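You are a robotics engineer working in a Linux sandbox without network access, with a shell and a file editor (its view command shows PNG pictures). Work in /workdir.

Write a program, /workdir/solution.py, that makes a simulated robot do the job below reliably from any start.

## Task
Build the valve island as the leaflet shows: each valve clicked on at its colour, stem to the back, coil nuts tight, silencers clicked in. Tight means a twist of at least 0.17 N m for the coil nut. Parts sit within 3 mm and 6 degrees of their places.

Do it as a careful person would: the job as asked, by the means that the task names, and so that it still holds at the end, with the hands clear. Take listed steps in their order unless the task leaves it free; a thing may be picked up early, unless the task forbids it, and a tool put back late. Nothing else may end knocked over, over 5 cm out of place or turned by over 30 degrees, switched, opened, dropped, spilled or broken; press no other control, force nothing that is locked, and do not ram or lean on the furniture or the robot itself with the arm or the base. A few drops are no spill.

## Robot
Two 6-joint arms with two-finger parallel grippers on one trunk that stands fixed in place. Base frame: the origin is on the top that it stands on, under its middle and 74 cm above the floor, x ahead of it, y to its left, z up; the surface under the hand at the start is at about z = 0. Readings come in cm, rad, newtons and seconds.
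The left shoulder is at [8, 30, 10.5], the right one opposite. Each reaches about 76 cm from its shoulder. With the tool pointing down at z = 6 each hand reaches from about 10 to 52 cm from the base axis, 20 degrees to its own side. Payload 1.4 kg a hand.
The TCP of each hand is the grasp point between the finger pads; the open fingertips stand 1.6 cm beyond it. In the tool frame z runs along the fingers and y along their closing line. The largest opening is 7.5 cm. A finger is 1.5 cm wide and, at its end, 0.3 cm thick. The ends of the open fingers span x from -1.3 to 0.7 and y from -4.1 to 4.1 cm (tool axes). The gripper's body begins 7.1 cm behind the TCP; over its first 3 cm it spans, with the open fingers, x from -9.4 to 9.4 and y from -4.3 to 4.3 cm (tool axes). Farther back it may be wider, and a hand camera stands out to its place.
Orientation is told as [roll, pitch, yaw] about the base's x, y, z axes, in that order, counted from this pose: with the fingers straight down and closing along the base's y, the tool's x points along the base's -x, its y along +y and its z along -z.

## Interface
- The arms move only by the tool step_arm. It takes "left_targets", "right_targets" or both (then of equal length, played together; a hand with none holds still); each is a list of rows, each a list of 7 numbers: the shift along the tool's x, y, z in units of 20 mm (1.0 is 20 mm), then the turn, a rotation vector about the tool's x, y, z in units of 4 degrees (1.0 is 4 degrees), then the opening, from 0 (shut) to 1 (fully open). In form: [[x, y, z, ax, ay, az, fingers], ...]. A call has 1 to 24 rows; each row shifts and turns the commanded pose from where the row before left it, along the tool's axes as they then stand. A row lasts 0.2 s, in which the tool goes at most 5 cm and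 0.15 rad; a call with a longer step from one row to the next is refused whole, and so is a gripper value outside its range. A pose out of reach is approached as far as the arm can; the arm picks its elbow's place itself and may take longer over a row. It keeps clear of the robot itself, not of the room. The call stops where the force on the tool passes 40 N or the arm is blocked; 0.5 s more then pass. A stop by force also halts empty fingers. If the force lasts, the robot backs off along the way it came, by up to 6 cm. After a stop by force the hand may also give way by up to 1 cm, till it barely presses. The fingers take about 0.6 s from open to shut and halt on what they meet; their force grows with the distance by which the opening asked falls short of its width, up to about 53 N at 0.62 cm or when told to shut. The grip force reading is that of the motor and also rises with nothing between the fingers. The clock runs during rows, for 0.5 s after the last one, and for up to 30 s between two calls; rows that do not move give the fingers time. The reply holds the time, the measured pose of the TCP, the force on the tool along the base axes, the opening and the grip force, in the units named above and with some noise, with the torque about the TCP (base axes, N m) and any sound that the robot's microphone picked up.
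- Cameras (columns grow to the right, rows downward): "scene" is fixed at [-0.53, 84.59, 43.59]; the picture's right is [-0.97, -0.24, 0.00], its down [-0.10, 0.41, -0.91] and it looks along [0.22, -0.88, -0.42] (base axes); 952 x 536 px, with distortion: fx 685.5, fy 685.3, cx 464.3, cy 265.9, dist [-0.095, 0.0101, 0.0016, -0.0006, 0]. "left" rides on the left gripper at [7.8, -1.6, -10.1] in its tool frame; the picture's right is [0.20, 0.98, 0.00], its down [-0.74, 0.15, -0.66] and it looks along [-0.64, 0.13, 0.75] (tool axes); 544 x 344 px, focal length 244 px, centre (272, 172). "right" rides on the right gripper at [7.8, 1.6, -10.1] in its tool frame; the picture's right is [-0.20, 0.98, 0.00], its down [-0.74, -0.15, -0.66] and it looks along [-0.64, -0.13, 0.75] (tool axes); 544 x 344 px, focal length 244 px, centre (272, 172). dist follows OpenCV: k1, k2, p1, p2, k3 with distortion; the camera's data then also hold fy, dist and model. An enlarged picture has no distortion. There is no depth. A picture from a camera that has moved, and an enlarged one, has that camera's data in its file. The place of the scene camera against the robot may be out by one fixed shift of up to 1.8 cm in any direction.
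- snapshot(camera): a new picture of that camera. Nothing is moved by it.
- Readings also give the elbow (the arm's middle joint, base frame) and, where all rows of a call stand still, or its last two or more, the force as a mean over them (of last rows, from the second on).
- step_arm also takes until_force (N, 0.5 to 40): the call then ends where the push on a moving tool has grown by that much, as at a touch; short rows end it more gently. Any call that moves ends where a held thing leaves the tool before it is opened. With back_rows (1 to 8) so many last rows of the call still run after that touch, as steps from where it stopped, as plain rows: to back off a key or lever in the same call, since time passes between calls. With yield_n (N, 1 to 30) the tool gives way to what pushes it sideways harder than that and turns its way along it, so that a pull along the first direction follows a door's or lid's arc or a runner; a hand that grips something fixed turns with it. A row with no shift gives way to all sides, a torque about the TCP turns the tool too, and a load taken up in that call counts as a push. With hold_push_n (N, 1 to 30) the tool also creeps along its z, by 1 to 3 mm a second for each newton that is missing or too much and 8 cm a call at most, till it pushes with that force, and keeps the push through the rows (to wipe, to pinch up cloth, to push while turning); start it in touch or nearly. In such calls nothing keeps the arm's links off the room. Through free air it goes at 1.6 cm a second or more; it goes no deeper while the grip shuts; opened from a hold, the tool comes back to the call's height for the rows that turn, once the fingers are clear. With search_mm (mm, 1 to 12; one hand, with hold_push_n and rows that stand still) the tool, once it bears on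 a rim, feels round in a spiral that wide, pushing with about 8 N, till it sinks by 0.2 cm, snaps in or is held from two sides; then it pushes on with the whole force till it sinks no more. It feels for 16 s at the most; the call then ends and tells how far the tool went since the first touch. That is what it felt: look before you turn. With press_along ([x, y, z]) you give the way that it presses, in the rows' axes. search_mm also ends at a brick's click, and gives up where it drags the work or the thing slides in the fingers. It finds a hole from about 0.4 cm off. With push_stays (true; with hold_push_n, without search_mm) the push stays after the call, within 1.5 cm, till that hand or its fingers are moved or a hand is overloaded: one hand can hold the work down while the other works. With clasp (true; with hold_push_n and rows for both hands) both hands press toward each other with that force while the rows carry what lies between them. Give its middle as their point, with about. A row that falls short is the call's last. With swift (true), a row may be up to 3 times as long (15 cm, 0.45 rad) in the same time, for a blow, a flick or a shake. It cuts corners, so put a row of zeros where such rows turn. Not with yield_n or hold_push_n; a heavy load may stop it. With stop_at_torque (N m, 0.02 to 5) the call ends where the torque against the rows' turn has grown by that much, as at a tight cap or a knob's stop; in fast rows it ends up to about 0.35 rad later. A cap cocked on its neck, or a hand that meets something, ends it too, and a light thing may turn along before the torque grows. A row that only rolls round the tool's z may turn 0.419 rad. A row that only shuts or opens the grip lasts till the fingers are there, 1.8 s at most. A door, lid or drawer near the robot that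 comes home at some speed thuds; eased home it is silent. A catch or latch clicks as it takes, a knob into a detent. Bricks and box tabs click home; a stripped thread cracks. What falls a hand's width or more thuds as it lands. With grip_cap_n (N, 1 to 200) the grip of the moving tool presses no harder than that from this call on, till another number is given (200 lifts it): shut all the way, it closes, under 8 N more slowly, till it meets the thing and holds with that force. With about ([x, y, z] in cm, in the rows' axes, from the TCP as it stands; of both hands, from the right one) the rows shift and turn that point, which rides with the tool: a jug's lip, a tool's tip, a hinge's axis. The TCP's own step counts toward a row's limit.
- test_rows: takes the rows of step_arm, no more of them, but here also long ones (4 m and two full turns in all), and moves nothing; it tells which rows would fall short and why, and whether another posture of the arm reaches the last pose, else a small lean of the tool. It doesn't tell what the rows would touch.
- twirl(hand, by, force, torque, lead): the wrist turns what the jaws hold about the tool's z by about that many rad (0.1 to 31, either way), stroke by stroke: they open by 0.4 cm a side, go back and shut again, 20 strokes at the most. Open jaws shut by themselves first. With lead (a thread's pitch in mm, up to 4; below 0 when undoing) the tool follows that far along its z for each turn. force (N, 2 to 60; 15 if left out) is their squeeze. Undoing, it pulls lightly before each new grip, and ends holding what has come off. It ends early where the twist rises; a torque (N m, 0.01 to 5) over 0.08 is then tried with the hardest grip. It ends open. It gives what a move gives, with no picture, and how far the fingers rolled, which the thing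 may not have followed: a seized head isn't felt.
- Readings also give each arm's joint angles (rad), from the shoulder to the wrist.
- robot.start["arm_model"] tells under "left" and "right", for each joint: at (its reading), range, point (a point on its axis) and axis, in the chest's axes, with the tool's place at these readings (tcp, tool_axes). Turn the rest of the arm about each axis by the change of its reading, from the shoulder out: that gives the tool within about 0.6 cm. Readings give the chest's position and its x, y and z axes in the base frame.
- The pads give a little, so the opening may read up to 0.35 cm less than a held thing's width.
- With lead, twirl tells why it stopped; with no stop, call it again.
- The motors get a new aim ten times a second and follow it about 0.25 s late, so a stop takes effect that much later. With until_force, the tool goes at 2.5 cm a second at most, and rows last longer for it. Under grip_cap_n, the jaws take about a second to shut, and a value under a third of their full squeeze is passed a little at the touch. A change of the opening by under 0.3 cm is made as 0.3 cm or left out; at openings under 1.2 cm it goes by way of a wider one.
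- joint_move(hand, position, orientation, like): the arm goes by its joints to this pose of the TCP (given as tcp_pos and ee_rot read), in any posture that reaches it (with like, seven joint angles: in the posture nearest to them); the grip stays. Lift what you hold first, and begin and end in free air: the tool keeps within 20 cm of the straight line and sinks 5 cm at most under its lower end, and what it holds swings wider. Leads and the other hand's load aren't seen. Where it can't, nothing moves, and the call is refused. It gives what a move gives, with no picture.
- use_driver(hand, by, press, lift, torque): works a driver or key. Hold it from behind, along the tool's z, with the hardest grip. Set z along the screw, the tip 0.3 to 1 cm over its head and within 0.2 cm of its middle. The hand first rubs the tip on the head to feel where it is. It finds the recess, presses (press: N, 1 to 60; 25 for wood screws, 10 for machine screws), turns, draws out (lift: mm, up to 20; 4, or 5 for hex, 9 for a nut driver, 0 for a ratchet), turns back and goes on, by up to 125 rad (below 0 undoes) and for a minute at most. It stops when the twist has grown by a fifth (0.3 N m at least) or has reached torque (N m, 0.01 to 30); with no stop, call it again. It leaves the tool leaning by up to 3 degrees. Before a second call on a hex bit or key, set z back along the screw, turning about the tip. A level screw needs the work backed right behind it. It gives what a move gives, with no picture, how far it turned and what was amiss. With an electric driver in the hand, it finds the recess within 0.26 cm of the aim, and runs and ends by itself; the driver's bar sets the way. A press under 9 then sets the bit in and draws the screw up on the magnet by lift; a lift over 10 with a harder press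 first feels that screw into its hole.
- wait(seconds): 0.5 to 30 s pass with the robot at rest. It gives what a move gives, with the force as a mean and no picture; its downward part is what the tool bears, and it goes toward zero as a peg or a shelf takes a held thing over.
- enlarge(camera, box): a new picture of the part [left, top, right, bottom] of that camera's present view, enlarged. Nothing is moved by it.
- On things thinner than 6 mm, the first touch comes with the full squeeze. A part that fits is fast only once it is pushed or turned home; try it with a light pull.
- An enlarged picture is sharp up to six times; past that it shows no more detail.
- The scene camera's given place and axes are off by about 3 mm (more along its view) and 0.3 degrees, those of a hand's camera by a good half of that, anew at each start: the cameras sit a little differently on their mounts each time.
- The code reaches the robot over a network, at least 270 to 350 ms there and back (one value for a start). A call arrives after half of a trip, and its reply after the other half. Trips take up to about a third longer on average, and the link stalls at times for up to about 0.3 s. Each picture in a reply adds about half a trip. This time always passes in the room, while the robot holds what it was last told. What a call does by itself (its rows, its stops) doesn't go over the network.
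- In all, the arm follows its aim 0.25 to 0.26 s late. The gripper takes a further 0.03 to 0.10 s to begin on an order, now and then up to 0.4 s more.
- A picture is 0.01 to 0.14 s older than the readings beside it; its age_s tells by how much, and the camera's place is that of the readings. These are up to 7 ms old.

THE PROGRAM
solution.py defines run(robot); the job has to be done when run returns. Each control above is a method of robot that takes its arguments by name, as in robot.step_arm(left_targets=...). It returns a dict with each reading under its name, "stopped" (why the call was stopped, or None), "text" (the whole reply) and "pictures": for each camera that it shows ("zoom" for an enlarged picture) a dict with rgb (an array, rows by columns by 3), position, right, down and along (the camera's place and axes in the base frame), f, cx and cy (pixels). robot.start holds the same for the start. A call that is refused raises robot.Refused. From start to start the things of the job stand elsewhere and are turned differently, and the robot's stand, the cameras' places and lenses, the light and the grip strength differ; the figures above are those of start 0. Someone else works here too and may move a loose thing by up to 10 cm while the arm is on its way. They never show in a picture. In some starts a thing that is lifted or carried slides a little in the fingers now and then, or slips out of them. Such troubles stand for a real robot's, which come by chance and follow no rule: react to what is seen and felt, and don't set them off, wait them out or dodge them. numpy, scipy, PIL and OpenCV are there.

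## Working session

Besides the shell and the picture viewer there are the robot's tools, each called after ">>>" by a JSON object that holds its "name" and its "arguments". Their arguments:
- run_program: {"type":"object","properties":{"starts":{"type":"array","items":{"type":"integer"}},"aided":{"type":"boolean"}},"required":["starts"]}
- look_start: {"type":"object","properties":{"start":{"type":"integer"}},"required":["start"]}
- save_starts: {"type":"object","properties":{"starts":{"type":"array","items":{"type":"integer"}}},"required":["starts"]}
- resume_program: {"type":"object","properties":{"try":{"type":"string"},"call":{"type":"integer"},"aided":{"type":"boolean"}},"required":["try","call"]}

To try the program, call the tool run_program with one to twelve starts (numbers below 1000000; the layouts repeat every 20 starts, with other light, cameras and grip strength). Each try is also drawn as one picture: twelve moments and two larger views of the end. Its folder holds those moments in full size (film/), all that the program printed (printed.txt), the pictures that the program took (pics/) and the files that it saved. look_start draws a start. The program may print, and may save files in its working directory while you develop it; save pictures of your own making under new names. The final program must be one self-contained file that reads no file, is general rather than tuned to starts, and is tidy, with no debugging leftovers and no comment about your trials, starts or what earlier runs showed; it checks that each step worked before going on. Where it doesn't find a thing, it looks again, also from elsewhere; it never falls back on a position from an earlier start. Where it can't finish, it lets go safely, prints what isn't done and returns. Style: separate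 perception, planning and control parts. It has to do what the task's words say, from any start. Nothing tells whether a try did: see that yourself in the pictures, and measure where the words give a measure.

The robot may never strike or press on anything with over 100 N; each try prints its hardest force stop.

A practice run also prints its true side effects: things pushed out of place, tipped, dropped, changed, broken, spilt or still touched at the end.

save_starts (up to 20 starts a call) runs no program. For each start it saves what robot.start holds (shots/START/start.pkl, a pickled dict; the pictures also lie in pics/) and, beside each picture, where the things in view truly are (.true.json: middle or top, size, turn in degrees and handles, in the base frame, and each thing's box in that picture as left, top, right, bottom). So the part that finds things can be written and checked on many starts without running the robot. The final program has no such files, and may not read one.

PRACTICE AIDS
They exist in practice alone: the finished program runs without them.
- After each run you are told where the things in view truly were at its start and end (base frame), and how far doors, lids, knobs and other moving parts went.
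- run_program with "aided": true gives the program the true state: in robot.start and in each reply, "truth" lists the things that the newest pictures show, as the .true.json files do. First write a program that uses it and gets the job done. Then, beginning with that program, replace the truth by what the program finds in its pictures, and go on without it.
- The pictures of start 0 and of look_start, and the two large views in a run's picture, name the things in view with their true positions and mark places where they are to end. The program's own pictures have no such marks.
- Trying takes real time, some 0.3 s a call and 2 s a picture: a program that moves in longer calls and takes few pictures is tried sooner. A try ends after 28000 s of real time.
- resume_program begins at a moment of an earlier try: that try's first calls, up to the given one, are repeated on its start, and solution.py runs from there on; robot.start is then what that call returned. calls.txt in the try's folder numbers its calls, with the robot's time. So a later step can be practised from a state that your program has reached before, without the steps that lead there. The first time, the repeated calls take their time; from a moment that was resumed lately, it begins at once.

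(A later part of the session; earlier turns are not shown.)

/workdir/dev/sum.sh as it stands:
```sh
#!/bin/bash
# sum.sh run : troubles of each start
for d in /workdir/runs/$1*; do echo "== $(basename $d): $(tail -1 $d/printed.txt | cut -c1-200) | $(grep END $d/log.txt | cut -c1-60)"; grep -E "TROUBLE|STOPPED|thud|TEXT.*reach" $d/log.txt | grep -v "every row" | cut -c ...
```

>>> {"name": "run_program", "arguments": {"starts": [25,29,100,101,102,103,104,106,107,108,110,111], "aided": true}}

```text
start 25: the program ran to its end; ended at 2008 s after 866 calls; force stops 0; side effects: none; picture: runs/052_start25/film.png
truly, at the start (base frame, cm): black gasket middle [43.2, 3.8, 1.6], turned -90.0 degrees; solenoid coil middle [11.1, -9.7, 1.4], turned -176.0 degrees; black gasket middle [43.2, -2.2, 1.6], turned -90.0 degrees; solenoid coil middle [31.7, -27.1, 1.4], turned 38.0 degrees; black gasket middle [43.2, -8.2, 1.6], turned -90.0 degrees; solenoid coil middle [32.7, -5.0, 1.4], turned -157.0 degrees; red valve middle [35.9, -10.7, 3.4], turned -89.0 degrees; coil nut middle [2.9, 16.5, 0.7], turned -3.0 degrees; yellow valve middle [23.9, 14.5, 1.6], turned -2.0 degrees; coil nut middle [37.6, 24.3, 0.7], turned -37.0 degrees; blue valve middle [33.4, 3.1, 1.6], turned -151.0 degrees; coil nut middle [43.0, 13.0, 0.7], turned 48.0 degrees; silencer middle [43.2, -14.2, 2.9], turned -90.0 degrees; silencer middle [46.9, -17.7, 0.9], turned 81.0 degrees; valve ball middle [38.7, 31.0, 2.1], turned -90.0 degrees; valve ball middle [38.7, 35.4, 2.1], turned -90.0 degrees
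truly, at the end (base frame, cm): black gasket middle [24.2, -1.4, 2.8], turned -90.0 degrees; solenoid coil middle [25.2, -1.5, 7.4], turned -91.0 degrees; black gasket middle [24.2, -13.0, 2.8], turned -91.0 degrees; solenoid coil middle [25.2, -7.2, 7.4], turned -90.0 degrees; black gasket middle [24.2, -7.2, 2.8], turned -90.0 degrees; solenoid coil middle [25.2, -13.1, 7.4], turned -92.0 degrees; red valve middle [24.2, -1.4, 6.4], turned -91.0 degrees; coil nut middle [25.1, -13.0, 9.5], turned 147.0 degrees; yellow valve middle [24.2, -7.2, 6.4], turned -90.0 degrees; coil nut middle [25.2, -1.4, 9.4], turned -15.0 degrees; blue valve middle [24.2, -13.0, 6.4], turned -91.0 degrees; coil nut middle [25.2, -7.2, 9.5], turned 141.0 degrees; silencer middle [24.2, 3.6, 3.7], turned -89.0 degrees; silencer middle [24.2, -18.0, 3.7], turned -76.0 degrees; baffle nut middle [20.7, -57.0, 9.4], turned -90.0 degrees; filter bowl middle [20.7, -57.0, 8.2], turned -90.0 degrees
The valve island is built.

start 29: the program ran to its end; ended at 2364 s after 1070 calls; force stops 0; side effects: none; picture: runs/052_start29/film.png
truly, at the start (base frame, cm): black gasket middle [48.2, 8.8, 1.6], turned -90.0 degrees; black gasket middle [48.2, 2.8, 1.6], turned -90.0 degrees; solenoid coil middle [23.2, -22.2, 1.4], turned -114.0 degrees; black gasket middle [48.2, -3.2, 1.6], turned -90.0 degrees; solenoid coil middle [28.8, -21.6, 1.4], turned -100.0 degrees; red valve middle [40.6, -5.2, 1.6], turned 167.0 degrees; coil nut middle [15.4, 16.1, 0.7], turned -77.0 degrees; yellow valve middle [38.4, 13.8, 1.6], turned 97.0 degrees; coil nut middle [24.3, 23.6, 0.7], turned -73.0 degrees; blue valve middle [41.5, 3.9, 1.6], turned -55.0 degrees; coil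 nut middle [40.1, 27.5, 0.7], turned -48.0 degrees; silencer middle [48.2, -9.2, 2.9], turned -90.0 degrees; silencer middle [43.5, -14.8, 0.9], turned -130.0 degrees; valve ball middle [43.7, 36.0, 2.1], turned -90.0 degrees; valve ball middle [43.7, 40.4, 2.1], turned -90.0 degrees; red gasket middle [43.7, 45.4, 1.6], turned -90.0 degrees
truly, at the end (base frame, cm): black gasket middle [29.2, 3.6, 2.8], turned -90.0 degrees; solenoid coil middle [30.2, 3.6, 7.4], turned -92.0 degrees; black gasket middle [29.2, -2.2, 2.8], turned -90.0 degrees; solenoid coil middle [30.2, -8.0, 7.4], turned -91.0 degrees; black gasket middle [29.2, -8.0, 2.8], turned -90.0 degrees; solenoid coil middle [30.2, -2.3, 7.4], turned -91.0 degrees; red valve middle [29.2, 3.6, 6.4], turned -91.0 degrees; coil nut middle [30.2, -8.0, 9.4], turned -61.0 degrees; yellow valve middle [29.2, -2.2, 6.4], turned -91.0 degrees; coil nut middle [30.2, 3.6, 9.5], turned -132.0 degrees; blue valve middle [29.2, -8.0, 6.4], turned -91.0 degrees; coil nut middle [30.2, -2.2, 9.4], turned -29.0 degrees; silencer middle [29.2, 8.6, 3.7], turned -161.0 degrees; silencer middle [28.5, -12.3, 3.5], turned 24.0 degrees; baffle nut middle [25.7, -52.0, 9.4], turned -90.0 degrees; filter bowl middle [25.7, -52.0, 8.2], turned -90.0 degrees
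Not done: a silencer was not found; not mounted: 1 x silencer

start 100: the program ran to its end; ended at 1874 s after 795 calls; force stops 0; side effects: none; picture: runs/052_start100/film.png
truly, at the start (base frame, cm): black gasket middle [43.2, 23.8, 1.6], turned -90.0 degrees; solenoid coil middle [15.9, -12.4, 1.4], turned -139.0 degrees; black gasket middle [43.2, 17.8, 1.6], turned -90.0 degrees; solenoid coil middle [15.8, -4.1, 1.4], turned 40.0 degrees; black gasket middle [43.2, 11.8, 1.6], turned -90.0 degrees; solenoid coil middle [29.4, -5.6, 1.4], turned -143.0 degrees; red valve middle [33.6, 9.7, 1.6], turned -39.0 degrees; coil nut middle [17.9, 30.4, 0.7], turned 109.0 degrees; yellow valve middle [32.9, 33.0, 3.4], turned -93.0 degrees; coil nut middle [13.6, 20.4, 0.7], turned -145.0 degrees; blue valve middle [32.9, 25.1, 1.6], turned 129.0 degrees; coil nut middle [31.5, 40.2, 0.7], turned -71.0 degrees; silencer middle [43.2, 5.8, 2.9], turned -90.0 degrees; silencer middle [43.2, 0.8, 2.9], turned -90.0 degrees; bowl guard middle [20.7, -37.0, 7.7], turned -90.0 degrees; new element middle [20.7, -24.0, 1.7], turned -90.0 degrees
truly, at the end (base frame, cm): black gasket middle [24.2, 12.8, 2.8], turned -91.0 degrees; solenoid coil middle [25.1, 12.8, 7.4], turned -93.0 degrees; solenoid coil middle [25.1, 7.0, 7.4], turned -92.0 degrees; black gasket middle [24.2, 7.0, 2.8], turned -90.0 degrees; solenoid coil middle [25.2, 18.6, 7.4], turned -91.0 degrees; red valve middle [24.2, 18.6, 6.4], turned -91.0 degrees; coil nut middle [25.2, 7.0, 9.4], turned 64.0 degrees; yellow valve middle [24.2, 12.8, 6.4], turned -91.0 degrees; coil nut middle [25.2, 12.8, 9.4], turned -155.0 degrees; blue valve middle [24.2, 7.0, 6.4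], turned -91.0 degrees; coil nut middle [25.2, 18.6, 9.4], turned -155.0 degrees; silencer middle [24.2, 23.6, 3.7], turned -34.0 degrees; silencer middle [24.2, 2.0, 3.7], turned 93.0 degrees; filter bowl middle [20.7, -37.0, 8.2], turned -90.0 degrees; bowl guard middle [20.7, -37.0, 7.7], turned -90.0 degrees; swirl ring middle [20.7, -37.0, 4.8], turned -90.0 degrees
The valve island is built.

start 101: the program ran to its end; ended at 1207 s after 563 calls; force stops 0; side effects: filter element tipped; filter element was pushed out of place; picture: runs/052_start101/film.png
truly, at the start (base frame, cm): black gasket middle [43.3, 28.5, 1.6], turned -88.0 degrees; black gasket middle [43.2, 22.8, 1.6], turned -90.0 degrees; solenoid coil middle [20.7, 3.6, 1.4], turned -113.0 degrees; black gasket middle [43.2, 16.8, 1.6], turned -90.0 degrees; solenoid coil middle [23.4, -1.2, 1.4], turned -88.0 degrees; red valve middle [33.2, 10.2, 3.4], turned -89.0 degrees; coil nut middle [12.7, 37.1, 0.7], turned -101.0 degrees; yellow valve middle [31.0, 34.4, 1.6], turned -100.0 degrees; coil nut middle [19.2, 45.3, 0.7], turned 67.0 degrees; blue valve middle [33.7, 19.5, 1.6], turned 50.0 degrees; coil nut middle [31.8, 42.7, 0.7], turned 66.0 degrees; silencer middle [43.2, 10.8, 2.9], turned -90.0 degrees; silencer middle [39.3, 5.3, 0.9], turned -106.0 degrees; baffle nut middle [20.7, -32.0, 9.4], turned -90.0 degrees; filter bowl middle [20.7, -32.0, 8.2], turned -90.0 degrees; bowl guard middle [20.7, -32.0, 7.7], turned -90.0 degrees
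truly, at the end (base frame, cm): black gasket middle [24.2, 17.8, 2.8], turned -90.0 degrees; solenoid coil middle [25.2, 17.8, 7.4], turned -90.0 degrees; black gasket middle [24.2, 23.6, 2.8], turned -90.0 degrees; solenoid coil middle [25.2, 23.6, 7.4], turned -90.0 degrees; black gasket middle [24.2, 12.0, 2.8], turned -90.0 degrees; solenoid coil middle [25.2, 12.1, 7.4], turned -90.0 degrees; red valve middle [24.2, 23.6, 6.4], turned -90.0 degrees; coil nut middle [12.7, 37.1, 0.7], turned -101.0 degrees; yellow valve middle [24.2, 17.8, 6.4], turned -90.0 degrees; coil nut middle [25.2, 12.0, 9.4], turned -40.0 degrees; blue valve middle [24.2, 12.0, 6.4], turned -90.0 degrees; coil nut middle [31.4, 42.6, 0.7], turned 71.0 degrees; silencer middle [43.2, 10.8, 2.9], turned -90.0 degrees; silencer middle [39.3, 5.3, 0.9], turned -106.0 degrees; scrap tray middle [21.7, -48.5, 1.5], turned -90.0 degrees; valve ball middle [38.7, 56.0, 2.1], turned -90.0 degrees
Not done: the left arm would meet the robot; not mounted: 2 x coil nut; not mounted: 2 x silencer

start 102: the program ran to its end; ended at 2058 s after 882 calls; force stops 0; side effects: none; picture: runs/052_start102/film.png
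truly, at the start (base frame, cm): black gasket middle [48.2, 23.8, 1.6], turned -90.0 degrees; solenoid coil middle [25.2, -6.9, 1.4], turned -29.0 degrees; black gasket middle [48.2, 17.8, 1.6], turned -90.0 degrees; solenoid coil middle [35.1, -9.3, 1.4], turned 121.0 degrees; black gasket middle [48.2, 11.8, 1.6], turned -90.0 degrees; solenoid coil middle [36.9, -2.4, 1.4], turned -87.0 degrees; red valve middle [37.6, 11.9, 3.4], turned -87.0 degrees; coil nut middle [32.7, 36.0, 0.7], turned -151.0 degrees; yellow valve middle [39.2, 26.3, 3.4], turned -90.0 degrees; coil nut middle [19.6, 20.4, 0.7], turned 33.0 degrees; blue valve middle [41.6, 19.6, 1.6], turned 62.0 degrees; coil nut middle [28.5, 31.4, 0.7], turned -95.0 degrees; silencer middle [37.6, 3.4, 0.9], turned -90.0 degrees; silencer middle [43.8, 1.6, 0.9], turned -120.0 degrees; air filter leaflet middle [52.6, -39.0, 13.3], turned -90.0 degrees; bowl guard middle [25.7, -37.0, 7.7], turned -90.0 degrees
truly, at the end (base frame, cm): black gasket middle [29.2, 7.0, 2.8], turned -91.0 degrees; solenoid coil middle [30.2, 12.8, 7.4], turned -92.0 degrees; black gasket middle [29.2, 12.8, 2.8], turned -90.0 degrees; solenoid coil middle [30.2, 7.0, 7.4], turned -92.0 degrees; black gasket middle [29.2, 18.6, 2.8], turned -90.0 degrees; solenoid coil middle [30.2, 18.7, 7.4], turned -90.0 degrees; red valve middle [29.2, 18.6, 6.4], turned -90.0 degrees; coil nut middle [30.3, 7.0, 9.5], turned 115.0 degrees; yellow valve middle [29.2, 12.8, 6.4], turned -91.0 degrees; coil nut middle [30.2, 18.6, 9.5], turned -42.0 degrees; blue valve middle [29.2, 7.0, 6.4], turned -91.0 degrees; coil nut middle [30.3, 12.8, 9.5], turned -71.0 degrees; silencer middle [29.2, 23.6, 3.7], turned 69.0 degrees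; silencer middle [29.2, 2.0, 3.7], turned -49.0 degrees; baffle nut middle [25.7, -37.0, 9.4], turned -90.0 degrees; filter bowl middle [25.7, -37.0, 8.2], turned -90.0 degrees
The valve island is built.

start 103: the program ran to its end; ended at 1977 s after 869 calls; force stops 0; side effects: none; picture: runs/052_start103/film.png
truly, at the start (base frame, cm): black gasket middle [43.2, 13.8, 1.6], turned -90.0 degrees; solenoid coil middle [10.4, -14.3, 1.4], turned -166.0 degrees; black gasket middle [43.2, 7.8, 1.6], turned -90.0 degrees; solenoid coil middle [40.0, -21.1, 1.4], turned 147.0 degrees; black gasket middle [43.2, 1.8, 1.6], turned -90.0 degrees; solenoid coil middle [35.5, -11.8, 1.4], turned 154.0 degrees; red valve middle [33.2, 0.8, 1.6], turned -166.0 degrees; coil nut middle [17.8, 24.1, 0.7], turned -58.0 degrees; yellow valve middle [33.7, 16.6, 1.6], turned -175.0 degrees; coil nut middle [23.8, 23.6, 0.7], turned 18.0 degrees; blue valve middle [31.8, 9.1, 3.4], turned -91.0 degrees; coil nut middle [37.9, 24.1, 0.7], turned -161.0 degrees; silencer middle [43.2, -4.2, 2.9], turned -90.0 degrees; silencer middle [44.2, -15.5, 0.9], turned -2.0 degrees; valve ball middle [38.7, 41.0, 2.1], turned -90.0 degrees; new element middle [20.7, -34.0, 1.7], turned -90.0 degrees
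truly, at the end (base frame, cm): black gasket middle [24.2, 8.6, 2.8], turned -90.0 degrees; solenoid coil middle [25.2, 8.5, 7.4], turned -90.0 degrees; black gasket middle [24.2, -3.0, 2.8], turned -90.0 degrees; solenoid coil middle [25.2, 2.8, 7.4], turned -91.0 degrees; black gasket middle [24.2, 2.8, 2.8], turned -90.0 degrees; solenoid coil middle [25.2, -3.0, 7.4], turned -91.0 degrees; red valve middle [24.2, 8.6, 6.4], turned -91.0 degrees; coil nut middle [25.2, -3.0, 9.5], turned -87.0 degrees; yellow valve middle [24.2, 2.8, 6.4], turned -91.0 degrees; coil nut middle [25.3, 2.8, 9.5], turned -14.0 degrees; blue valve middle [24.2, -3.0, 6.4], turned -91.0 degrees; coil nut middle [25.2, 8.6, 9.5], turned -100.0 degrees; silencer middle [24.2, -8.0, 3.7], turned -155.0 degrees; silencer middle [24.2, 13.6, 3.7], turned 34.0 degrees; baffle nut middle [20.7, -47.0, 9.4], turned -90.0 degrees; filter bowl middle [20.7, -47.0, 8.2], turned -90.0 degrees
The valve island is built.

start 104: the program ran to its end; ended at 1028 s after 552 calls; force stops 0; side effects: none; picture: runs/052_start104/film.png
truly, at the start (base frame, cm): black gasket middle [48.2, 8.8, 1.6], turned -90.0 degrees; solenoid coil middle [20.8, -19.3, 1.4], turned -161.0 degrees; black gasket middle [48.2, 2.8, 1.6], turned -90.0 degrees; solenoid coil middle [32.8, -20.3, 1.4], turned 30.0 degrees; black gasket middle [48.2, -3.2, 1.6], turned -90.0 degrees; solenoid coil middle [42.1, -26.4, 1.4], turned 125.0 degrees; red valve middle [38.4, -4.1, 1.6], turned -153.0 degrees; coil nut middle [34.0, 13.5, 0.7], turned -25.0 degrees; yellow valve middle [40.3, 11.3, 3.4], turned -63.0 degrees; coil nut middle [28.4, 18.7, 0.7], turned -129.0 degrees; blue valve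 middle [38.9, 4.5, 3.4], turned -88.0 degrees; coil nut middle [43.9, 28.0, 0.7], turned 165.0 degrees; silencer middle [48.2, -9.2, 2.9], turned -90.0 degrees; silencer middle [49.1, -22.2, 0.9], turned 90.0 degrees; valve ball middle [43.7, 36.0, 2.1], turned -90.0 degrees; valve ball middle [43.7, 40.4, 2.1], turned -90.0 degrees
truly, at the end (base frame, cm): black gasket middle [29.2, 3.6, 2.8], turned -90.0 degrees; solenoid coil middle [40.0, 8.9, 1.4], turned 146.0 degrees; solenoid coil middle [30.2, -2.2, 7.4], turned -90.0 degrees; solenoid coil middle [30.2, 3.5, 7.4], turned -89.0 degrees; red valve middle [29.2, 3.6, 6.4], turned -90.0 degrees; coil nut middle [34.0, 13.5, 0.7], turned -25.0 degrees; yellow valve middle [29.2, -2.2, 6.4], turned -90.0 degrees; coil nut middle [28.4, 18.7, 0.7], turned -129.0 degrees; blue valve middle [29.2, -8.0, 6.4], turned -90.0 degrees; coil nut middle [43.9, 28.0, 0.7], turned 165.0 degrees; silencer middle [48.2, -9.2, 2.9], turned -90.0 degrees; silencer middle [49.1, -22.2, 0.9], turned 90.0 degrees; baffle nut middle [25.7, -52.0, 9.4], turned -90.0 degrees; filter bowl middle [25.7, -52.0, 8.2], turned -90.0 degrees; bowl guard middle [25.7, -52.0, 7.7], turned -90.0 degrees; clogged element middle [25.7, -52.0, 6.9], turned -90.0 degrees
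Not done: no coil can be gripped; not mounted: 1 x coil; not mounted: 3 x coil nut; not mounted: 2 x silencer

start 106: the program ran to its end; ended at 593 s after 313 calls; force stops 0; side effects: none; picture: runs/052_start106/film.png
truly, at the start (base frame, cm): black gasket middle [48.2, 8.8, 1.6], turned -90.0 degrees; solenoid coil middle [20.2, -25.5, 1.4], turned -59.0 degrees; black gasket middle [48.2, 2.8, 1.6], turned -90.0 degrees; solenoid coil middle [31.3, -20.5, 1.4], turned -105.0 degrees; black gasket middle [48.2, -3.2, 1.6], turned -90.0 degrees; solenoid coil middle [38.4, -18.9, 1.4], turned -68.0 degrees; red valve middle [39.7, -6.3, 1.6], turned -64.0 degrees; coil nut middle [13.3, 12.0, 0.7], turned -121.0 degrees; yellow valve middle [39.0, 13.9, 1.6], turned -8.0 degrees; coil nut middle [21.8, 19.5, 0.7], turned 11.0 degrees; blue valve middle [40.8, 4.1, 3.4], turned -100.0 degrees; coil nut middle [41.0, 26.6, 0.7], turned -20.0 degrees; silencer middle [44.1, -19.0, 0.9], turned -86.0 degrees; silencer middle [50.3, -19.1, 0.9], turned -39.0 degrees; valve ball middle [43.7, 36.0, 2.1], turned -90.0 degrees; valve ball middle [43.7, 40.4, 2.1], turned -90.0 degrees
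truly, at the end (base frame, cm): black gasket middle [29.2, -8.0, 2.8], turned -90.0 degrees; solenoid coil middle [20.2, -25.5, 1.4], turned -59.0 degrees; black gasket middle [29.2, -2.2, 2.8], turned -90.0 degrees; solenoid coil middle [25.5, -23.4, 1.4], turned -113.0 degrees; black gasket middle [29.2, 3.6, 2.8], turned -90.0 degrees; solenoid coil middle [38.4, -18.9, 1.4], turned -68.0 degrees; red valve middle [29.2, 3.6, 6.4], turned -91.0 degrees; coil nut middle [13.3, 12.0, 0.7], turned -121.0 degrees; yellow valve middle [1.0, 17.5, 1.6], turned -10.0 degrees; coil nut middle [21.8, 19.5, 0.7], turned 11.0 degrees; blue valve middle [40.8, 4.1, 3.4], turned -100.0 degrees; coil nut middle [41.0, 26.6, 0.7], turned -20.0 degrees; silencer middle [44.1, -19.0, 0.9], turned -86.0 degrees; silencer middle [50.3, -19.1, 0.9], turned -39.0 degrees; baffle nut middle [25.7, -52.0, 9.4], turned -90.0 degrees; filter bowl middle [25.7, -52.0, 8.2], turned -90.0 degrees
Not done: no yellow valve can be gripped; not mounted: 1 x yellow valve; not mounted: 1 x blue valve; not mounted: 3 x coil; not mounted: 3 x coil nut; not mounted: 2 x silencer

start 107: the program ran to its end; ended at 1115 s after 571 calls; force stops 0; side effects: none; picture: runs/052_start107/film.png
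truly, at the start (base frame, cm): black gasket middle [48.3, 8.4, 1.6], turned -91.0 degrees; solenoid coil middle [16.4, -15.6, 1.4], turned 117.0 degrees; black gasket middle [48.2, 2.8, 1.6], turned -90.0 degrees; black gasket middle [48.2, -3.2, 1.6], turned -90.0 degrees; solenoid coil middle [37.8, -15.8, 1.4], turned 174.0 degrees; red valve middle [38.5, -8.4, 3.4], turned -86.0 degrees; coil nut middle [23.0, 15.9, 0.7], turned 156.0 degrees; yellow valve middle [40.2, 8.0, 1.6], turned -103.0 degrees; coil nut middle [30.0, 18.3, 0.7], turned -36.0 degrees; blue valve middle [37.9, -0.9, 1.6], turned 166.0 degrees; coil nut middle [35.3, 20.2, 0.7], turned -52.0 degrees; silencer middle [42.2, -10.8, 0.9], turned 178.0 degrees; silencer middle [36.5, -23.8, 0.9], turned -10.0 degrees; valve ball middle [43.7, 36.0, 2.1], turned -90.0 degrees; valve ball middle [43.7, 40.4, 2.1], turned -90.0 degrees; red gasket middle [43.7, 45.4, 1.6], turned -90.0 degrees
truly, at the end (base frame, cm): black gasket middle [29.2, 3.6, 2.8], turned -90.0 degrees; solenoid coil middle [16.4, -15.6, 1.4], turned 117.0 degrees; black gasket middle [48.7, 1.6, 2.1], turned -180.0 degrees; solenoid coil middle [27.3, -24.2, 1.4], turned -92.0 degrees; black gasket middle [29.2, -2.2, 2.8], turned -90.0 degrees; solenoid coil middle [37.8, -15.8, 1.4], turned 174.0 degrees; red valve middle [38.5, -8.4, 3.4], turned -86.0 degrees; coil nut middle [23.0, 15.9, 0.7], turned 156.0 degrees; yellow valve middle [40.2, 8.0, 1.6], turned -103.0 degrees; coil nut middle [30.0, 18.3, 0.7], turned -36.0 degrees; blue valve middle [37.9, -0.9, 1.6], turned 166.0 degrees; coil nut middle [35.3, 20.2, 0.7], turned -52.0 degrees; silencer middle [42.2, -10.8, 0.9], turned 178.0 degrees; silencer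 middle [36.5, -23.8, 0.9], turned -10.0 degrees; baffle nut middle [25.7, -52.0, 9.4], turned -90.0 degrees; filter bowl middle [25.7, -52.0, 8.2], turned -90.0 degrees
Not done: the gasket has moved; not mounted: 1 x gasket; not mounted: 1 x red valve; not mounted: 1 x yellow valve; not mounted: 1 x blue valve; not mounted: 3 x coil; not mounted: 3 x coil nut; not mounted: 2 x silencer

start 108: the program ran to its end; ended at 1896 s after 818 calls; force stops 0; side effects: none; picture: runs/052_start108/film.png
truly, at the start (base frame, cm): black gasket middle [48.2, 18.8, 1.6], turned -90.0 degrees; solenoid coil middle [11.5, -7.1, 1.4], turned -133.0 degrees; black gasket middle [48.2, 12.8, 1.6], turned -90.0 degrees; black gasket middle [48.2, 6.8, 1.6], turned -90.0 degrees; solenoid coil middle [36.1, -7.3, 1.4], turned -72.0 degrees; red valve middle [38.9, 7.3, 3.4], turned -117.0 degrees; coil nut middle [22.0, 26.0, 0.7], turned -169.0 degrees; yellow valve middle [38.1, 18.9, 1.6], turned -178.0 degrees; coil nut middle [32.4, 28.7, 0.7], turned 59.0 degrees; blue valve middle [39.2, 13.3, 3.4], turned -90.0 degrees; coil nut middle [41.4, 31.2, 0.7], turned 124.0 degrees; silencer middle [43.9, -0.1, 0.9], turned 70.0 degrees; silencer middle [42.9, -11.7, 0.9], turned 179.0 degrees; new element middle [25.7, -29.0, 1.7], turned -90.0 degrees; baffle nut middle [25.7, -42.0, 9.4], turned -90.0 degrees; air filter leaflet middle [52.6, -44.0, 13.3], turned -90.0 degrees
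truly, at the end (base frame, cm): black gasket middle [29.2, 13.6, 2.8], turned -90.0 degrees; solenoid coil middle [30.1, 13.5, 7.4], turned -90.0 degrees; black gasket middle [29.2, 7.8, 2.8], turned -90.0 degrees; solenoid coil middle [30.2, 2.0, 7.4], turned -90.0 degrees; black gasket middle [29.2, 2.0, 2.8], turned -90.0 degrees; solenoid coil middle [30.2, 7.8, 7.4], turned -92.0 degrees; red valve middle [29.2, 13.6, 6.4], turned -90.0 degrees; coil nut middle [30.2, 2.0, 9.4], turned -75.0 degrees; yellow valve middle [29.2, 7.8, 6.4], turned -91.0 degrees; coil nut middle [30.2, 7.8, 9.4], turned 24.0 degrees; blue valve middle [29.2, 2.0, 6.4], turned -91.0 degrees; coil nut middle [30.2, 13.6, 9.4], turned 108.0 degrees; silencer middle [29.2, 18.6, 3.7], turned 71.0 degrees; silencer middle [29.2, -3.0, 3.7], turned -44.0 degrees; baffle nut middle [25.7, -42.0, 9.4], turned -90.0 degrees; filter bowl middle [25.7, -42.0, 8.2], turned -90.0 degrees
The valve island is built.

start 110: the program ran to its end; ended at 1935 s after 808 calls; force stops 0; side effects: none; picture: runs/052_start110/film.png
truly, at the start (base frame, cm): black gasket middle [43.2, 18.8, 1.6], turned -90.0 degrees; solenoid coil middle [11.4, -9.3, 1.4], turned -30.0 degrees; black gasket middle [43.2, 12.8, 1.6], turned -90.0 degrees; solenoid coil middle [30.1, -11.6, 1.4], turned 71.0 degrees; black gasket middle [43.2, 6.8, 1.6], turned -90.0 degrees; solenoid coil middle [36.2, -5.1, 1.4], turned 145.0 degrees; red valve middle [33.1, 7.1, 1.6], turned 32.0 degrees; coil nut middle [17.2, 10.6, 0.7], turned 7.0 degrees; yellow valve middle [26.0, 27.3, 3.4], turned -64.0 degrees; coil nut middle [36.5, 22.5, 0.7], turned -172.0 degrees; blue valve middle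 [34.2, 15.8, 3.4], turned -81.0 degrees; coil nut middle [34.6, 29.4, 0.7], turned 117.0 degrees; silencer middle [43.2, 0.8, 2.9], turned -90.0 degrees; silencer middle [37.6, -14.6, 0.9], turned -110.0 degrees; new element middle [20.7, -29.0, 1.7], turned -90.0 degrees; baffle nut middle [20.7, -42.0, 9.4], turned -90.0 degrees
truly, at the end (base frame, cm): black gasket middle [24.2, 2.0, 2.8], turned -90.0 degrees; solenoid coil middle [25.2, 2.0, 7.4], turned -90.0 degrees; black gasket middle [24.2, 13.6, 2.8], turned -90.0 degrees; solenoid coil middle [25.2, 7.8, 7.4], turned -91.0 degrees; black gasket middle [24.2, 7.8, 2.8], turned -91.0 degrees; solenoid coil middle [25.2, 13.6, 7.4], turned -90.0 degrees; red valve middle [24.2, 13.6, 6.4], turned -91.0 degrees; coil nut middle [25.2, 2.0, 9.4], turned 137.0 degrees; yellow valve middle [24.2, 7.8, 6.4], turned -91.0 degrees; coil nut middle [25.2, 13.6, 9.4], turned 126.0 degrees; blue valve middle [24.2, 2.0, 6.4], turned -91.0 degrees; coil nut middle [25.2, 7.8, 9.4], turned 20.0 degrees; silencer middle [24.2, 18.6, 3.7], turned -51.0 degrees; silencer middle [24.2, -3.0, 3.7], turned -41.0 degrees; baffle nut middle [20.7, -42.0, 9.4], turned -90.0 degrees; filter bowl middle [20.7, -42.0, 8.2], turned -90.0 degrees
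The valve island is built.

start 111: the program ran to its end; ended at 2090 s after 892 calls; force stops 0; side effects: none; picture: runs/052_start111/film.png
truly, at the start (base frame, cm): black gasket middle [38.2, 8.8, 1.6], turned -90.0 degrees; solenoid coil middle [5.7, -14.1, 1.4], turned 161.0 degrees; black gasket middle [38.2, 2.8, 1.6], turned -90.0 degrees; solenoid coil middle [36.7, -24.1, 1.4], turned 107.0 degrees; black gasket middle [38.2, -3.2, 1.6], turned -90.0 degrees; solenoid coil middle [24.0, -21.1, 1.4], turned -95.0 degrees; red valve middle [30.3, -6.4, 1.6], turned 97.0 degrees; yellow valve middle [29.7, 10.4, 1.6], turned 100.0 degrees; coil nut middle [12.2, 9.9, 0.7], turned 90.0 degrees; blue valve middle [28.9, 1.6, 3.4], turned -73.0 degrees; silencer middle [41.8, -8.0, 0.9], turned -79.0 degrees; silencer middle [33.0, -18.7, 0.9], turned 6.0 degrees; valve ball middle [33.7, 36.0, 2.1], turned -90.0 degrees; valve ball middle [33.7, 40.4, 2.1], turned -90.0 degrees; red gasket middle [33.7, 45.4, 1.6], turned -90.0 degrees; valve island leaflet middle [54.9, -3.1, 13.3], turned -89.0 degrees
truly, at the end (base frame, cm): black gasket middle [19.2, -2.2, 2.8], turned -90.0 degrees; solenoid coil middle [20.2, 3.6, 7.4], turned -91.0 degrees; black gasket middle [19.2, -8.0, 2.8], turned -91.0 degrees; solenoid coil middle [20.2, -2.2, 7.4], turned -90.0 degrees; black gasket middle [19.2, 3.6, 2.8], turned -90.0 degrees; solenoid coil middle [20.1, -8.1, 7.4], turned -90.0 degrees; red valve middle [19.2, 3.6, 6.4], turned -91.0 degrees; coil nut middle [20.2, -8.0, 9.5], turned 1.0 degrees; yellow valve middle [19.2, -2.2, 6.4], turned -90.0 degrees; coil nut middle [20.2, -2.2, 9.5], turned -21.0 degrees;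 blue valve middle [19.2, -8.0, 6.4], turned -91.0 degrees; coil nut middle [20.2, 3.6, 9.4], turned 42.0 degrees; silencer middle [19.2, -13.0, 3.7], turned -21.0 degrees; silencer middle [19.2, 8.6, 3.7], turned 22.0 degrees; filter bowl middle [15.7, -52.0, 8.2], turned -90.0 degrees; bowl guard middle [15.7, -52.0, 7.7], turned -90.0 degrees
The valve island is built.
```

```bash
cd /workdir; dev/sum.sh 052 14
```

```text
== 052_start100: The valve island is built. | [1873 c795 p119] END real 1327 s cpu 76
[268 c125 p34] TROUBLE the red valve is not where it was
[611 c307 p65] TROUBLE the coil has moved
== 052_start101: Not done: the left arm would meet the robot; not mounted: 2 x coil nut; not mounted: 2 x silencer | [1178 c563 p90] END real 969 s cpu 98
[429 c211 p45]    STOPPED step_arm stopped in row 9 (left hand): the held thing left the tool; the commanded pose is now the measured one
[429 c211 p45] TROUBLE the left arm was stopped: stopped in row 9 (left hand): the held thing left the tool; the commanded pose is now the measured one
[547 c282 p55]    STOPPED step_arm stopped in row 8 (left hand): the held thing left the tool; the commanded pose is now the measured one
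[547 c282 p55] TROUBLE the left arm was stopped: stopped in row 8 (left hand): the held thing left the tool; the commanded pose is now the measured one
[1154 c548 p89] TROUBLE the coil nut is not where it was
[1164 c553 p90]    STOPPED step_arm stopped in row 14 (right hand): the held thing left the tool; the commanded pose is now the measured one
[1164 c553 p90] TROUBLE the right arm was stopped: stopped in row 14 (right hand): the held thing left the tool; the commanded pose is now the measured one
[1178 c558 p90]    TEXT left hand would fall short: row 12, 13, 14 (row 12: the arm would meet the robot's body; short by 0.5 cm and 0.052 rad; no clear posture reaches t
[1178 c558 p90] TROUBLE the left arm would meet the robot
[1178 c559 p90]    TEXT left hand would fall short: row 11 (row 11: the arm would meet the robot's body; short by 0.8 cm and 0.035 rad; no clear posture reaches the last 
[1178 c559 p90] TROUBLE the left arm would meet the robot
[1178 c560 p90]    TEXT left hand would fall short: row 11, 12, 13 (row 11: the arm would meet the robot's body; short by 1.3 cm and 0.122 rad; no clear posture reaches t
[1178 c560 p90] TROUBLE the left arm would meet the robot
[1178 c561 p90]    TEXT left hand would fall short: row 15 (row 15: the arm would meet the robot's body; short by 0.5 cm and 0.017 rad; no clear posture reaches the last 
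== 052_start102: The valve island is built. | [2057 c882 p130] END real 1535 s cpu 78
== 052_start103: The valve island is built. | [1976 c869 p126] END real 1396 s cpu 74
== 052_start104: Not done: no coil can be gripped; not mounted: 1 x coil; not mounted: 3 x coil nut; not mounted: 2 x silencer | [1027 c552 p128] END real 786 s cpu 78
[674 c348 p72] TROUBLE the coil does not sit well
[732 c381 p78] TROUBLE the coil has moved
[839 c445 p92] TROUBLE the coil is not on its seat
[961 c508 p110] TROUBLE no coil can be gripped
[971 c515 p113] TROUBLE no coil can be gripped
[979 c522 p116] TROUBLE no coil can be gripped
[989 c529 p119] TROUBLE no coil can be gripped
[1000 c536 p122] TROUBLE no coil can be gripped
[1010 c543 p125] TROUBLE no coil can be gripped
[1021 c550 p128] TROUBLE no coil can be gripped
== 052_start106: Not done: no yellow valve can be gripped; not mounted: 1 x yellow valve; not mounted: 1 x blue valve; not mounted: 3 x coil; not mounted: 3 x coil nut; not mounted: 2 x silencer | [592 c313 p76] END real 488 s cpu 53
[475 c237 p49]    STOPPED step_arm stopped in row 8 (left hand): the held thing left the tool; the commanded pose is now the measured one
[475 c237 p49]    TEXT heard: thud
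[475 c237 p49] TROUBLE the left arm was stopped: stopped in row 8 (left hand): the held thing left the tool; the commanded pose is now the measured one
[528 c268 p58] TROUBLE no yellow valve can be gripped
[538 c275 p61] TROUBLE no yellow valve can be gripped
[546 c282 p64] TROUBLE no yellow valve can be gripped
[555 c289 p67] TROUBLE no yellow valve can be gripped
[564 c296 p70] TROUBLE no yellow valve can be gripped
[573 c303 p73] TROUBLE no yellow valve can be gripped
[582 c310 p76] TROUBLE no yellow valve can be gripped
== 052_start107: Not done: the gasket has moved; not mounted: 1 x gasket; not mounted: 1 x red valve; not mounted: 1 x yellow valve; not mounted: 1 x blue valve; not mounted: 3 x coil; not mounted: 3 x coil nut; not m | [1114 c571 p146] END real 783 s cpu 145
[215 c93 p24] TROUBLE the gasket was not gripped well
[223 c99 p25] TROUBLE the gasket is not where it was
[312 c150 p40] TROUBLE a gasket was not found
[429 c209 p55] TROUBLE a gasket was not found
[580 c291 p71] TROUBLE the gasket is not where it was
[667 c323 p78] TROUBLE the gasket is not where it was
[752 c374 p93] TROUBLE a gasket was not found
[851 c429 p108] TROUBLE a gasket was not found
[950 c484 p123] TROUBLE a gasket was not found
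[1051 c539 p138] TROUBLE a gasket was not found
[1095 c563 p145] TROUBLE the gasket has moved
[1102 c568 p146] TROUBLE the gasket has moved
== 052_start108: The valve island is built. | [1896 c818 p121] END real 1400 s cpu 69
[1830 c781 p112] TROUBLE the silencer has moved
== 052_start110: The valve island is built. | [1934 c808 p117] END real 1448 s cpu 84
[167 c57 p19] TROUBLE the gasket has moved
[794 c396 p75] TROUBLE the coil nut is not where it was
== 052_start111: The valve island is built. | [2089 c892 p127] END real 1461 s cpu 88
[373 c175 p38] TROUBLE the red valve has moved
[1997 c842 p118] TROUBLE the silencer has moved
== 052_start25: The valve island is built. | [2007 c866 p131] END real 1418 s cpu 92
[622 c315 p62] TROUBLE the coil is not where it was
== 052_start29: Not done: a silencer was not found; not mounted: 1 x silencer | [2363 c1070 p186] END real 1592 s cpu 100
[507 c250 p50] TROUBLE the yellow valve has moved
[1891 c805 p115] TROUBLE the silencer is not where it was
[1952 c841 p124] TROUBLE the silencer does not sit well
[1958 c844 p125] TROUBLE the silencer has moved
[1968 c847 p126] TROUBLE the silencer is not where it was
[2074 c904 p141] TROUBLE a silencer was not found
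[2169 c960 p156] TROUBLE a silencer was not found
[2264 c1014 p171] TROUBLE a silencer was not found
[2358 c1068 p186] TROUBLE a silencer was not found
```

```bash
cd /workdir; echo ---101; sed -n '/STATE p10/,$p' runs/052_start101/log.txt | cut -c1-330; echo ---29; sed -n '/STATE p13/,$p' runs/052_start29/log.txt | cut -c1-220 | head -48
```

```text
---101
[1127 c541 p88] STATE p10
[1154 c548 p89] leaning 0.23 0.25 [-1.39  4.5  -0.99]
[1154 c548 p89] locate failed 0.23 1.00 [ 20.07 -19.51   0.67] TRUTH [25.2, 12.0, 9.4] yaw -40.0 tilt 0 err [ -5.13 -31.51  -8.73]
[1154 c548 p89] TROUBLE the coil nut is not where it was
[1159 c551 p90] find coil nut [ 20.07 -19.51   0.  ] 1 1
[1164 c553 p90]    STOPPED step_arm stopped in row 14 (right hand): the held thing left the tool; the commanded pose is now the measured one
[1164 c553 p90] TROUBLE the right arm was stopped: stopped in row 14 (right hand): the held thing left the tool; the commanded pose is now the measured one
[1178 c558 p90]    TEXT left hand would fall short: row 12, 13, 14 (row 12: the arm would meet the robot's body; short by 0.5 cm and 0.052 rad; no clear posture reaches the last pose from here; it does with the tool turned b
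[1178 c558 p90] TROUBLE the left arm would meet the robot
[1178 c559 p90]    TEXT left hand would fall short: row 11 (row 11: the arm would meet the robot's body; short by 0.8 cm and 0.035 rad; no clear posture reaches the last pose from here)
[1178 c559 p90] TROUBLE the left arm would meet the robot
[1178 c560 p90]    TEXT left hand would fall short: row 11, 12, 13 (row 11: the arm would meet the robot's body; short by 1.3 cm and 0.122 rad; no clear posture reaches the last pose from here; it does with the tool turned b
[1178 c560 p90] TROUBLE the left arm would meet the robot
[1178 c561 p90]    TEXT left hand would fall short: row 15 (row 15: the arm would meet the robot's body; short by 0.5 cm and 0.017 rad; no clear posture reaches the last pose from here)
[1178 c561 p90] TROUBLE the left arm would meet the robot
[1178 c562 p90]    TEXT left hand would fall short: row 11 (row 11: the arm would meet the robot's body; short by 0.8 cm and 0.035 rad; no clear posture reaches the last pose from here)
[1178 c562 p90] TROUBLE the left arm would meet the robot
[1178 c563 p90]    TEXT left hand would fall short: row 12, 13, 14, 15 (row 12: the arm would meet the robot's body; short by 0.6 cm and 0.07 rad; no clear posture reaches the last pose from here; it does with the tool turne
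[1178 c563 p90] TROUBLE the left arm would meet the robot
[1178 c563 p90] END real 969 s cpu 98
---29
[1883 c801 p114] STATE p13
[1891 c805 p115] leaning 0.01 0.02 [20.13 -1.13  6.87]
[1891 c805 p115] locate failed 0.01 1.00 [ 42.88 -15.33   0.92] TRUTH [40.4, -8.7, 0.9] yaw 73.0 tilt 91 err [ 3.05 -5.96  0.02]
[1891 c805 p115] TROUBLE the silencer is not where it was
[1896 c808 p116] find silencer [ 42.88 -15.33   0.  ] 1 0
[1901 c811 p117] take silencer right shift [ 0.13 -0.15 -0.03] tilt 45 open 3.8 q 0.83 TRUTH [40.4, -8.7, 0.9] yaw 73.0 tilt 91 err [ 0.17 -0.15 -0.01] -> -10.85
[1909 c817 p117]   at grasp [ 0.02 -0.03 -0.06] width 1.64 1.8 58.1
[1912 c819 p118]   grip q 0.70 share 0.94 [-0.06 -0.02  0.02 -0.15 -0.62 -0.17]
[1923 c823 p119]   grip q 0.64 share 0.96 [ 0.14  0.04  0.57  0.16 11.56  0.31]
[1931 c828 p120]   grip q 0.64 share 0.97 [-0.03 -0.    0.03  0.64  0.48  0.43]
[1931 c828 p120]   over [-0.05  0.03  1.91 -0.61  0.55  0.  ] TRUTH [28.6, -11.9, 6.0] yaw 108.0 tilt 40 err [ 0.68 -1.07 -0.39]
[1938 c831 p120]   entered [ 0.09 -0.02  0.57 -0.19 -0.43  0.  ] [0.7, -0.2, 3.9]
[1940 c832 p120]    push 10 [ 0.41 -0.98 -1.94] [0.2, 0.1, 6.9] False
[1940 c833 p121]   grip q 0.67 share 0.95 [ 0.26 -0.02  0.2   0.37 -0.78  0.21]
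[1947 c837 p122]   off seat silencer q 0.36 0.51 share 0.98 [ 0.12 -0.12  0.8   2.43  3.65  0.1 ] TRUTH [28.5, -12.3, 3.5] yaw 24.0 tilt 91 err [ 1.04 -0.95  0.99]
[1952 c841 p124]   off seat silencer q 0.35 0.67 share 0.83 [-0.8   0.14 -0.81  5.26  9.4  10.87] TRUTH [28.5, -12.3, 3.5] yaw 24.0 tilt 91 err [ 0.39 -0.76 -0.65]
[1952 c841 p124] TROUBLE the silencer does not sit well
[1958 c844 p125] leaning 0.39 0.73 [  6.38 -18.81   3.65]
[1958 c844 p125] take silencer right shift [-0.19 -0.3  -0.43] tilt 17 open 2.9 q 0.73 TRUTH [28.5, -12.3, 3.5] yaw 24.0 tilt 91 err [ 0.86 -0.83 -1.02] -> -10.85
[1958 c844 p125] TROUBLE the silencer has moved
[1968 c847 p126] leaning 0.41 0.54 [  7.89 -26.14  -5.34]
[1968 c847 p126] locate failed 0.41 0.83 [ 29.23 -13.3    3.34] TRUTH [28.5, -12.3, 3.5] yaw 24.0 tilt 91 err [ 0.86 -0.83 -1.02]
[1968 c847 p126] TROUBLE the silencer is not where it was
[1972 c850 p127] find silencer [ 29.23 -13.3    0.  ] 1 1
[1979 c853 p128] find silencer [29.23 -4.3   0.  ] 1 1
[1983 c856 p129] find silencer [ 29.23 -22.3    0.  ] 1 1
[1987 c859 p130] find silencer [ 38.23 -13.3    0.  ] 1 1
[1992 c862 p131] find silencer [ 20.23 -13.3    0.  ] 1 1
[1997 c865 p132] find silencer [44.26 -2.17  0.  ] 1 1
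[2002 c868 p133] find silencer [22.26 -2.16  0.  ] 1 1
[2021 c875 p134] find silencer [44.28 17.83  0.  ] 1 1
[2025 c878 p135] find silencer [22.28 17.84  0.  ] 1 1
[2040 c884 p136] find silencer [ 44.25 -22.17   0.  ] 1 1
[2044 c887 p137] find silencer [ 22.25 -22.16   0.  ] 1 1
[2057 c893 p138] find silencer [44.28 30.83  0.  ] 1 1
[2061 c896 p139] find silencer [22.28 30.84  0.  ] 1 1
[2070 c901 p140] find silencer [ 44.24 -35.17   0.  ] 1 1
[2074 c904 p141] find silencer [ 22.24 -35.16   0.  ] 1 1
[2074 c904 p141] TROUBLE a silencer was not found
[2078 c907 p142] find silencer [ 29.23 -13.3    0.  ] 1 1
[2082 c910 p143] find silencer [29.23 -4.3   0.  ] 1 1
[2088 c913 p144] find silencer [ 29.23 -22.3    0.  ] 1 1
[2093 c916 p145] find silencer [ 38.23 -13.3    0.  ] 1 1
[2098 c919 p146] find silencer [ 20.23 -13.3    0.  ] 1 1
[2103 c922 p147] find silencer [44.26 -2.19  0.  ] 1 1
[2119 c929 p148] find silencer [22.26 -2.17  0.  ] 1 1
[2127 c933 p149] find silencer [44.28 17.81  0.  ] 1 1
[2131 c936 p150] find silencer [22.28 17.83  0.  ] 1 1
```

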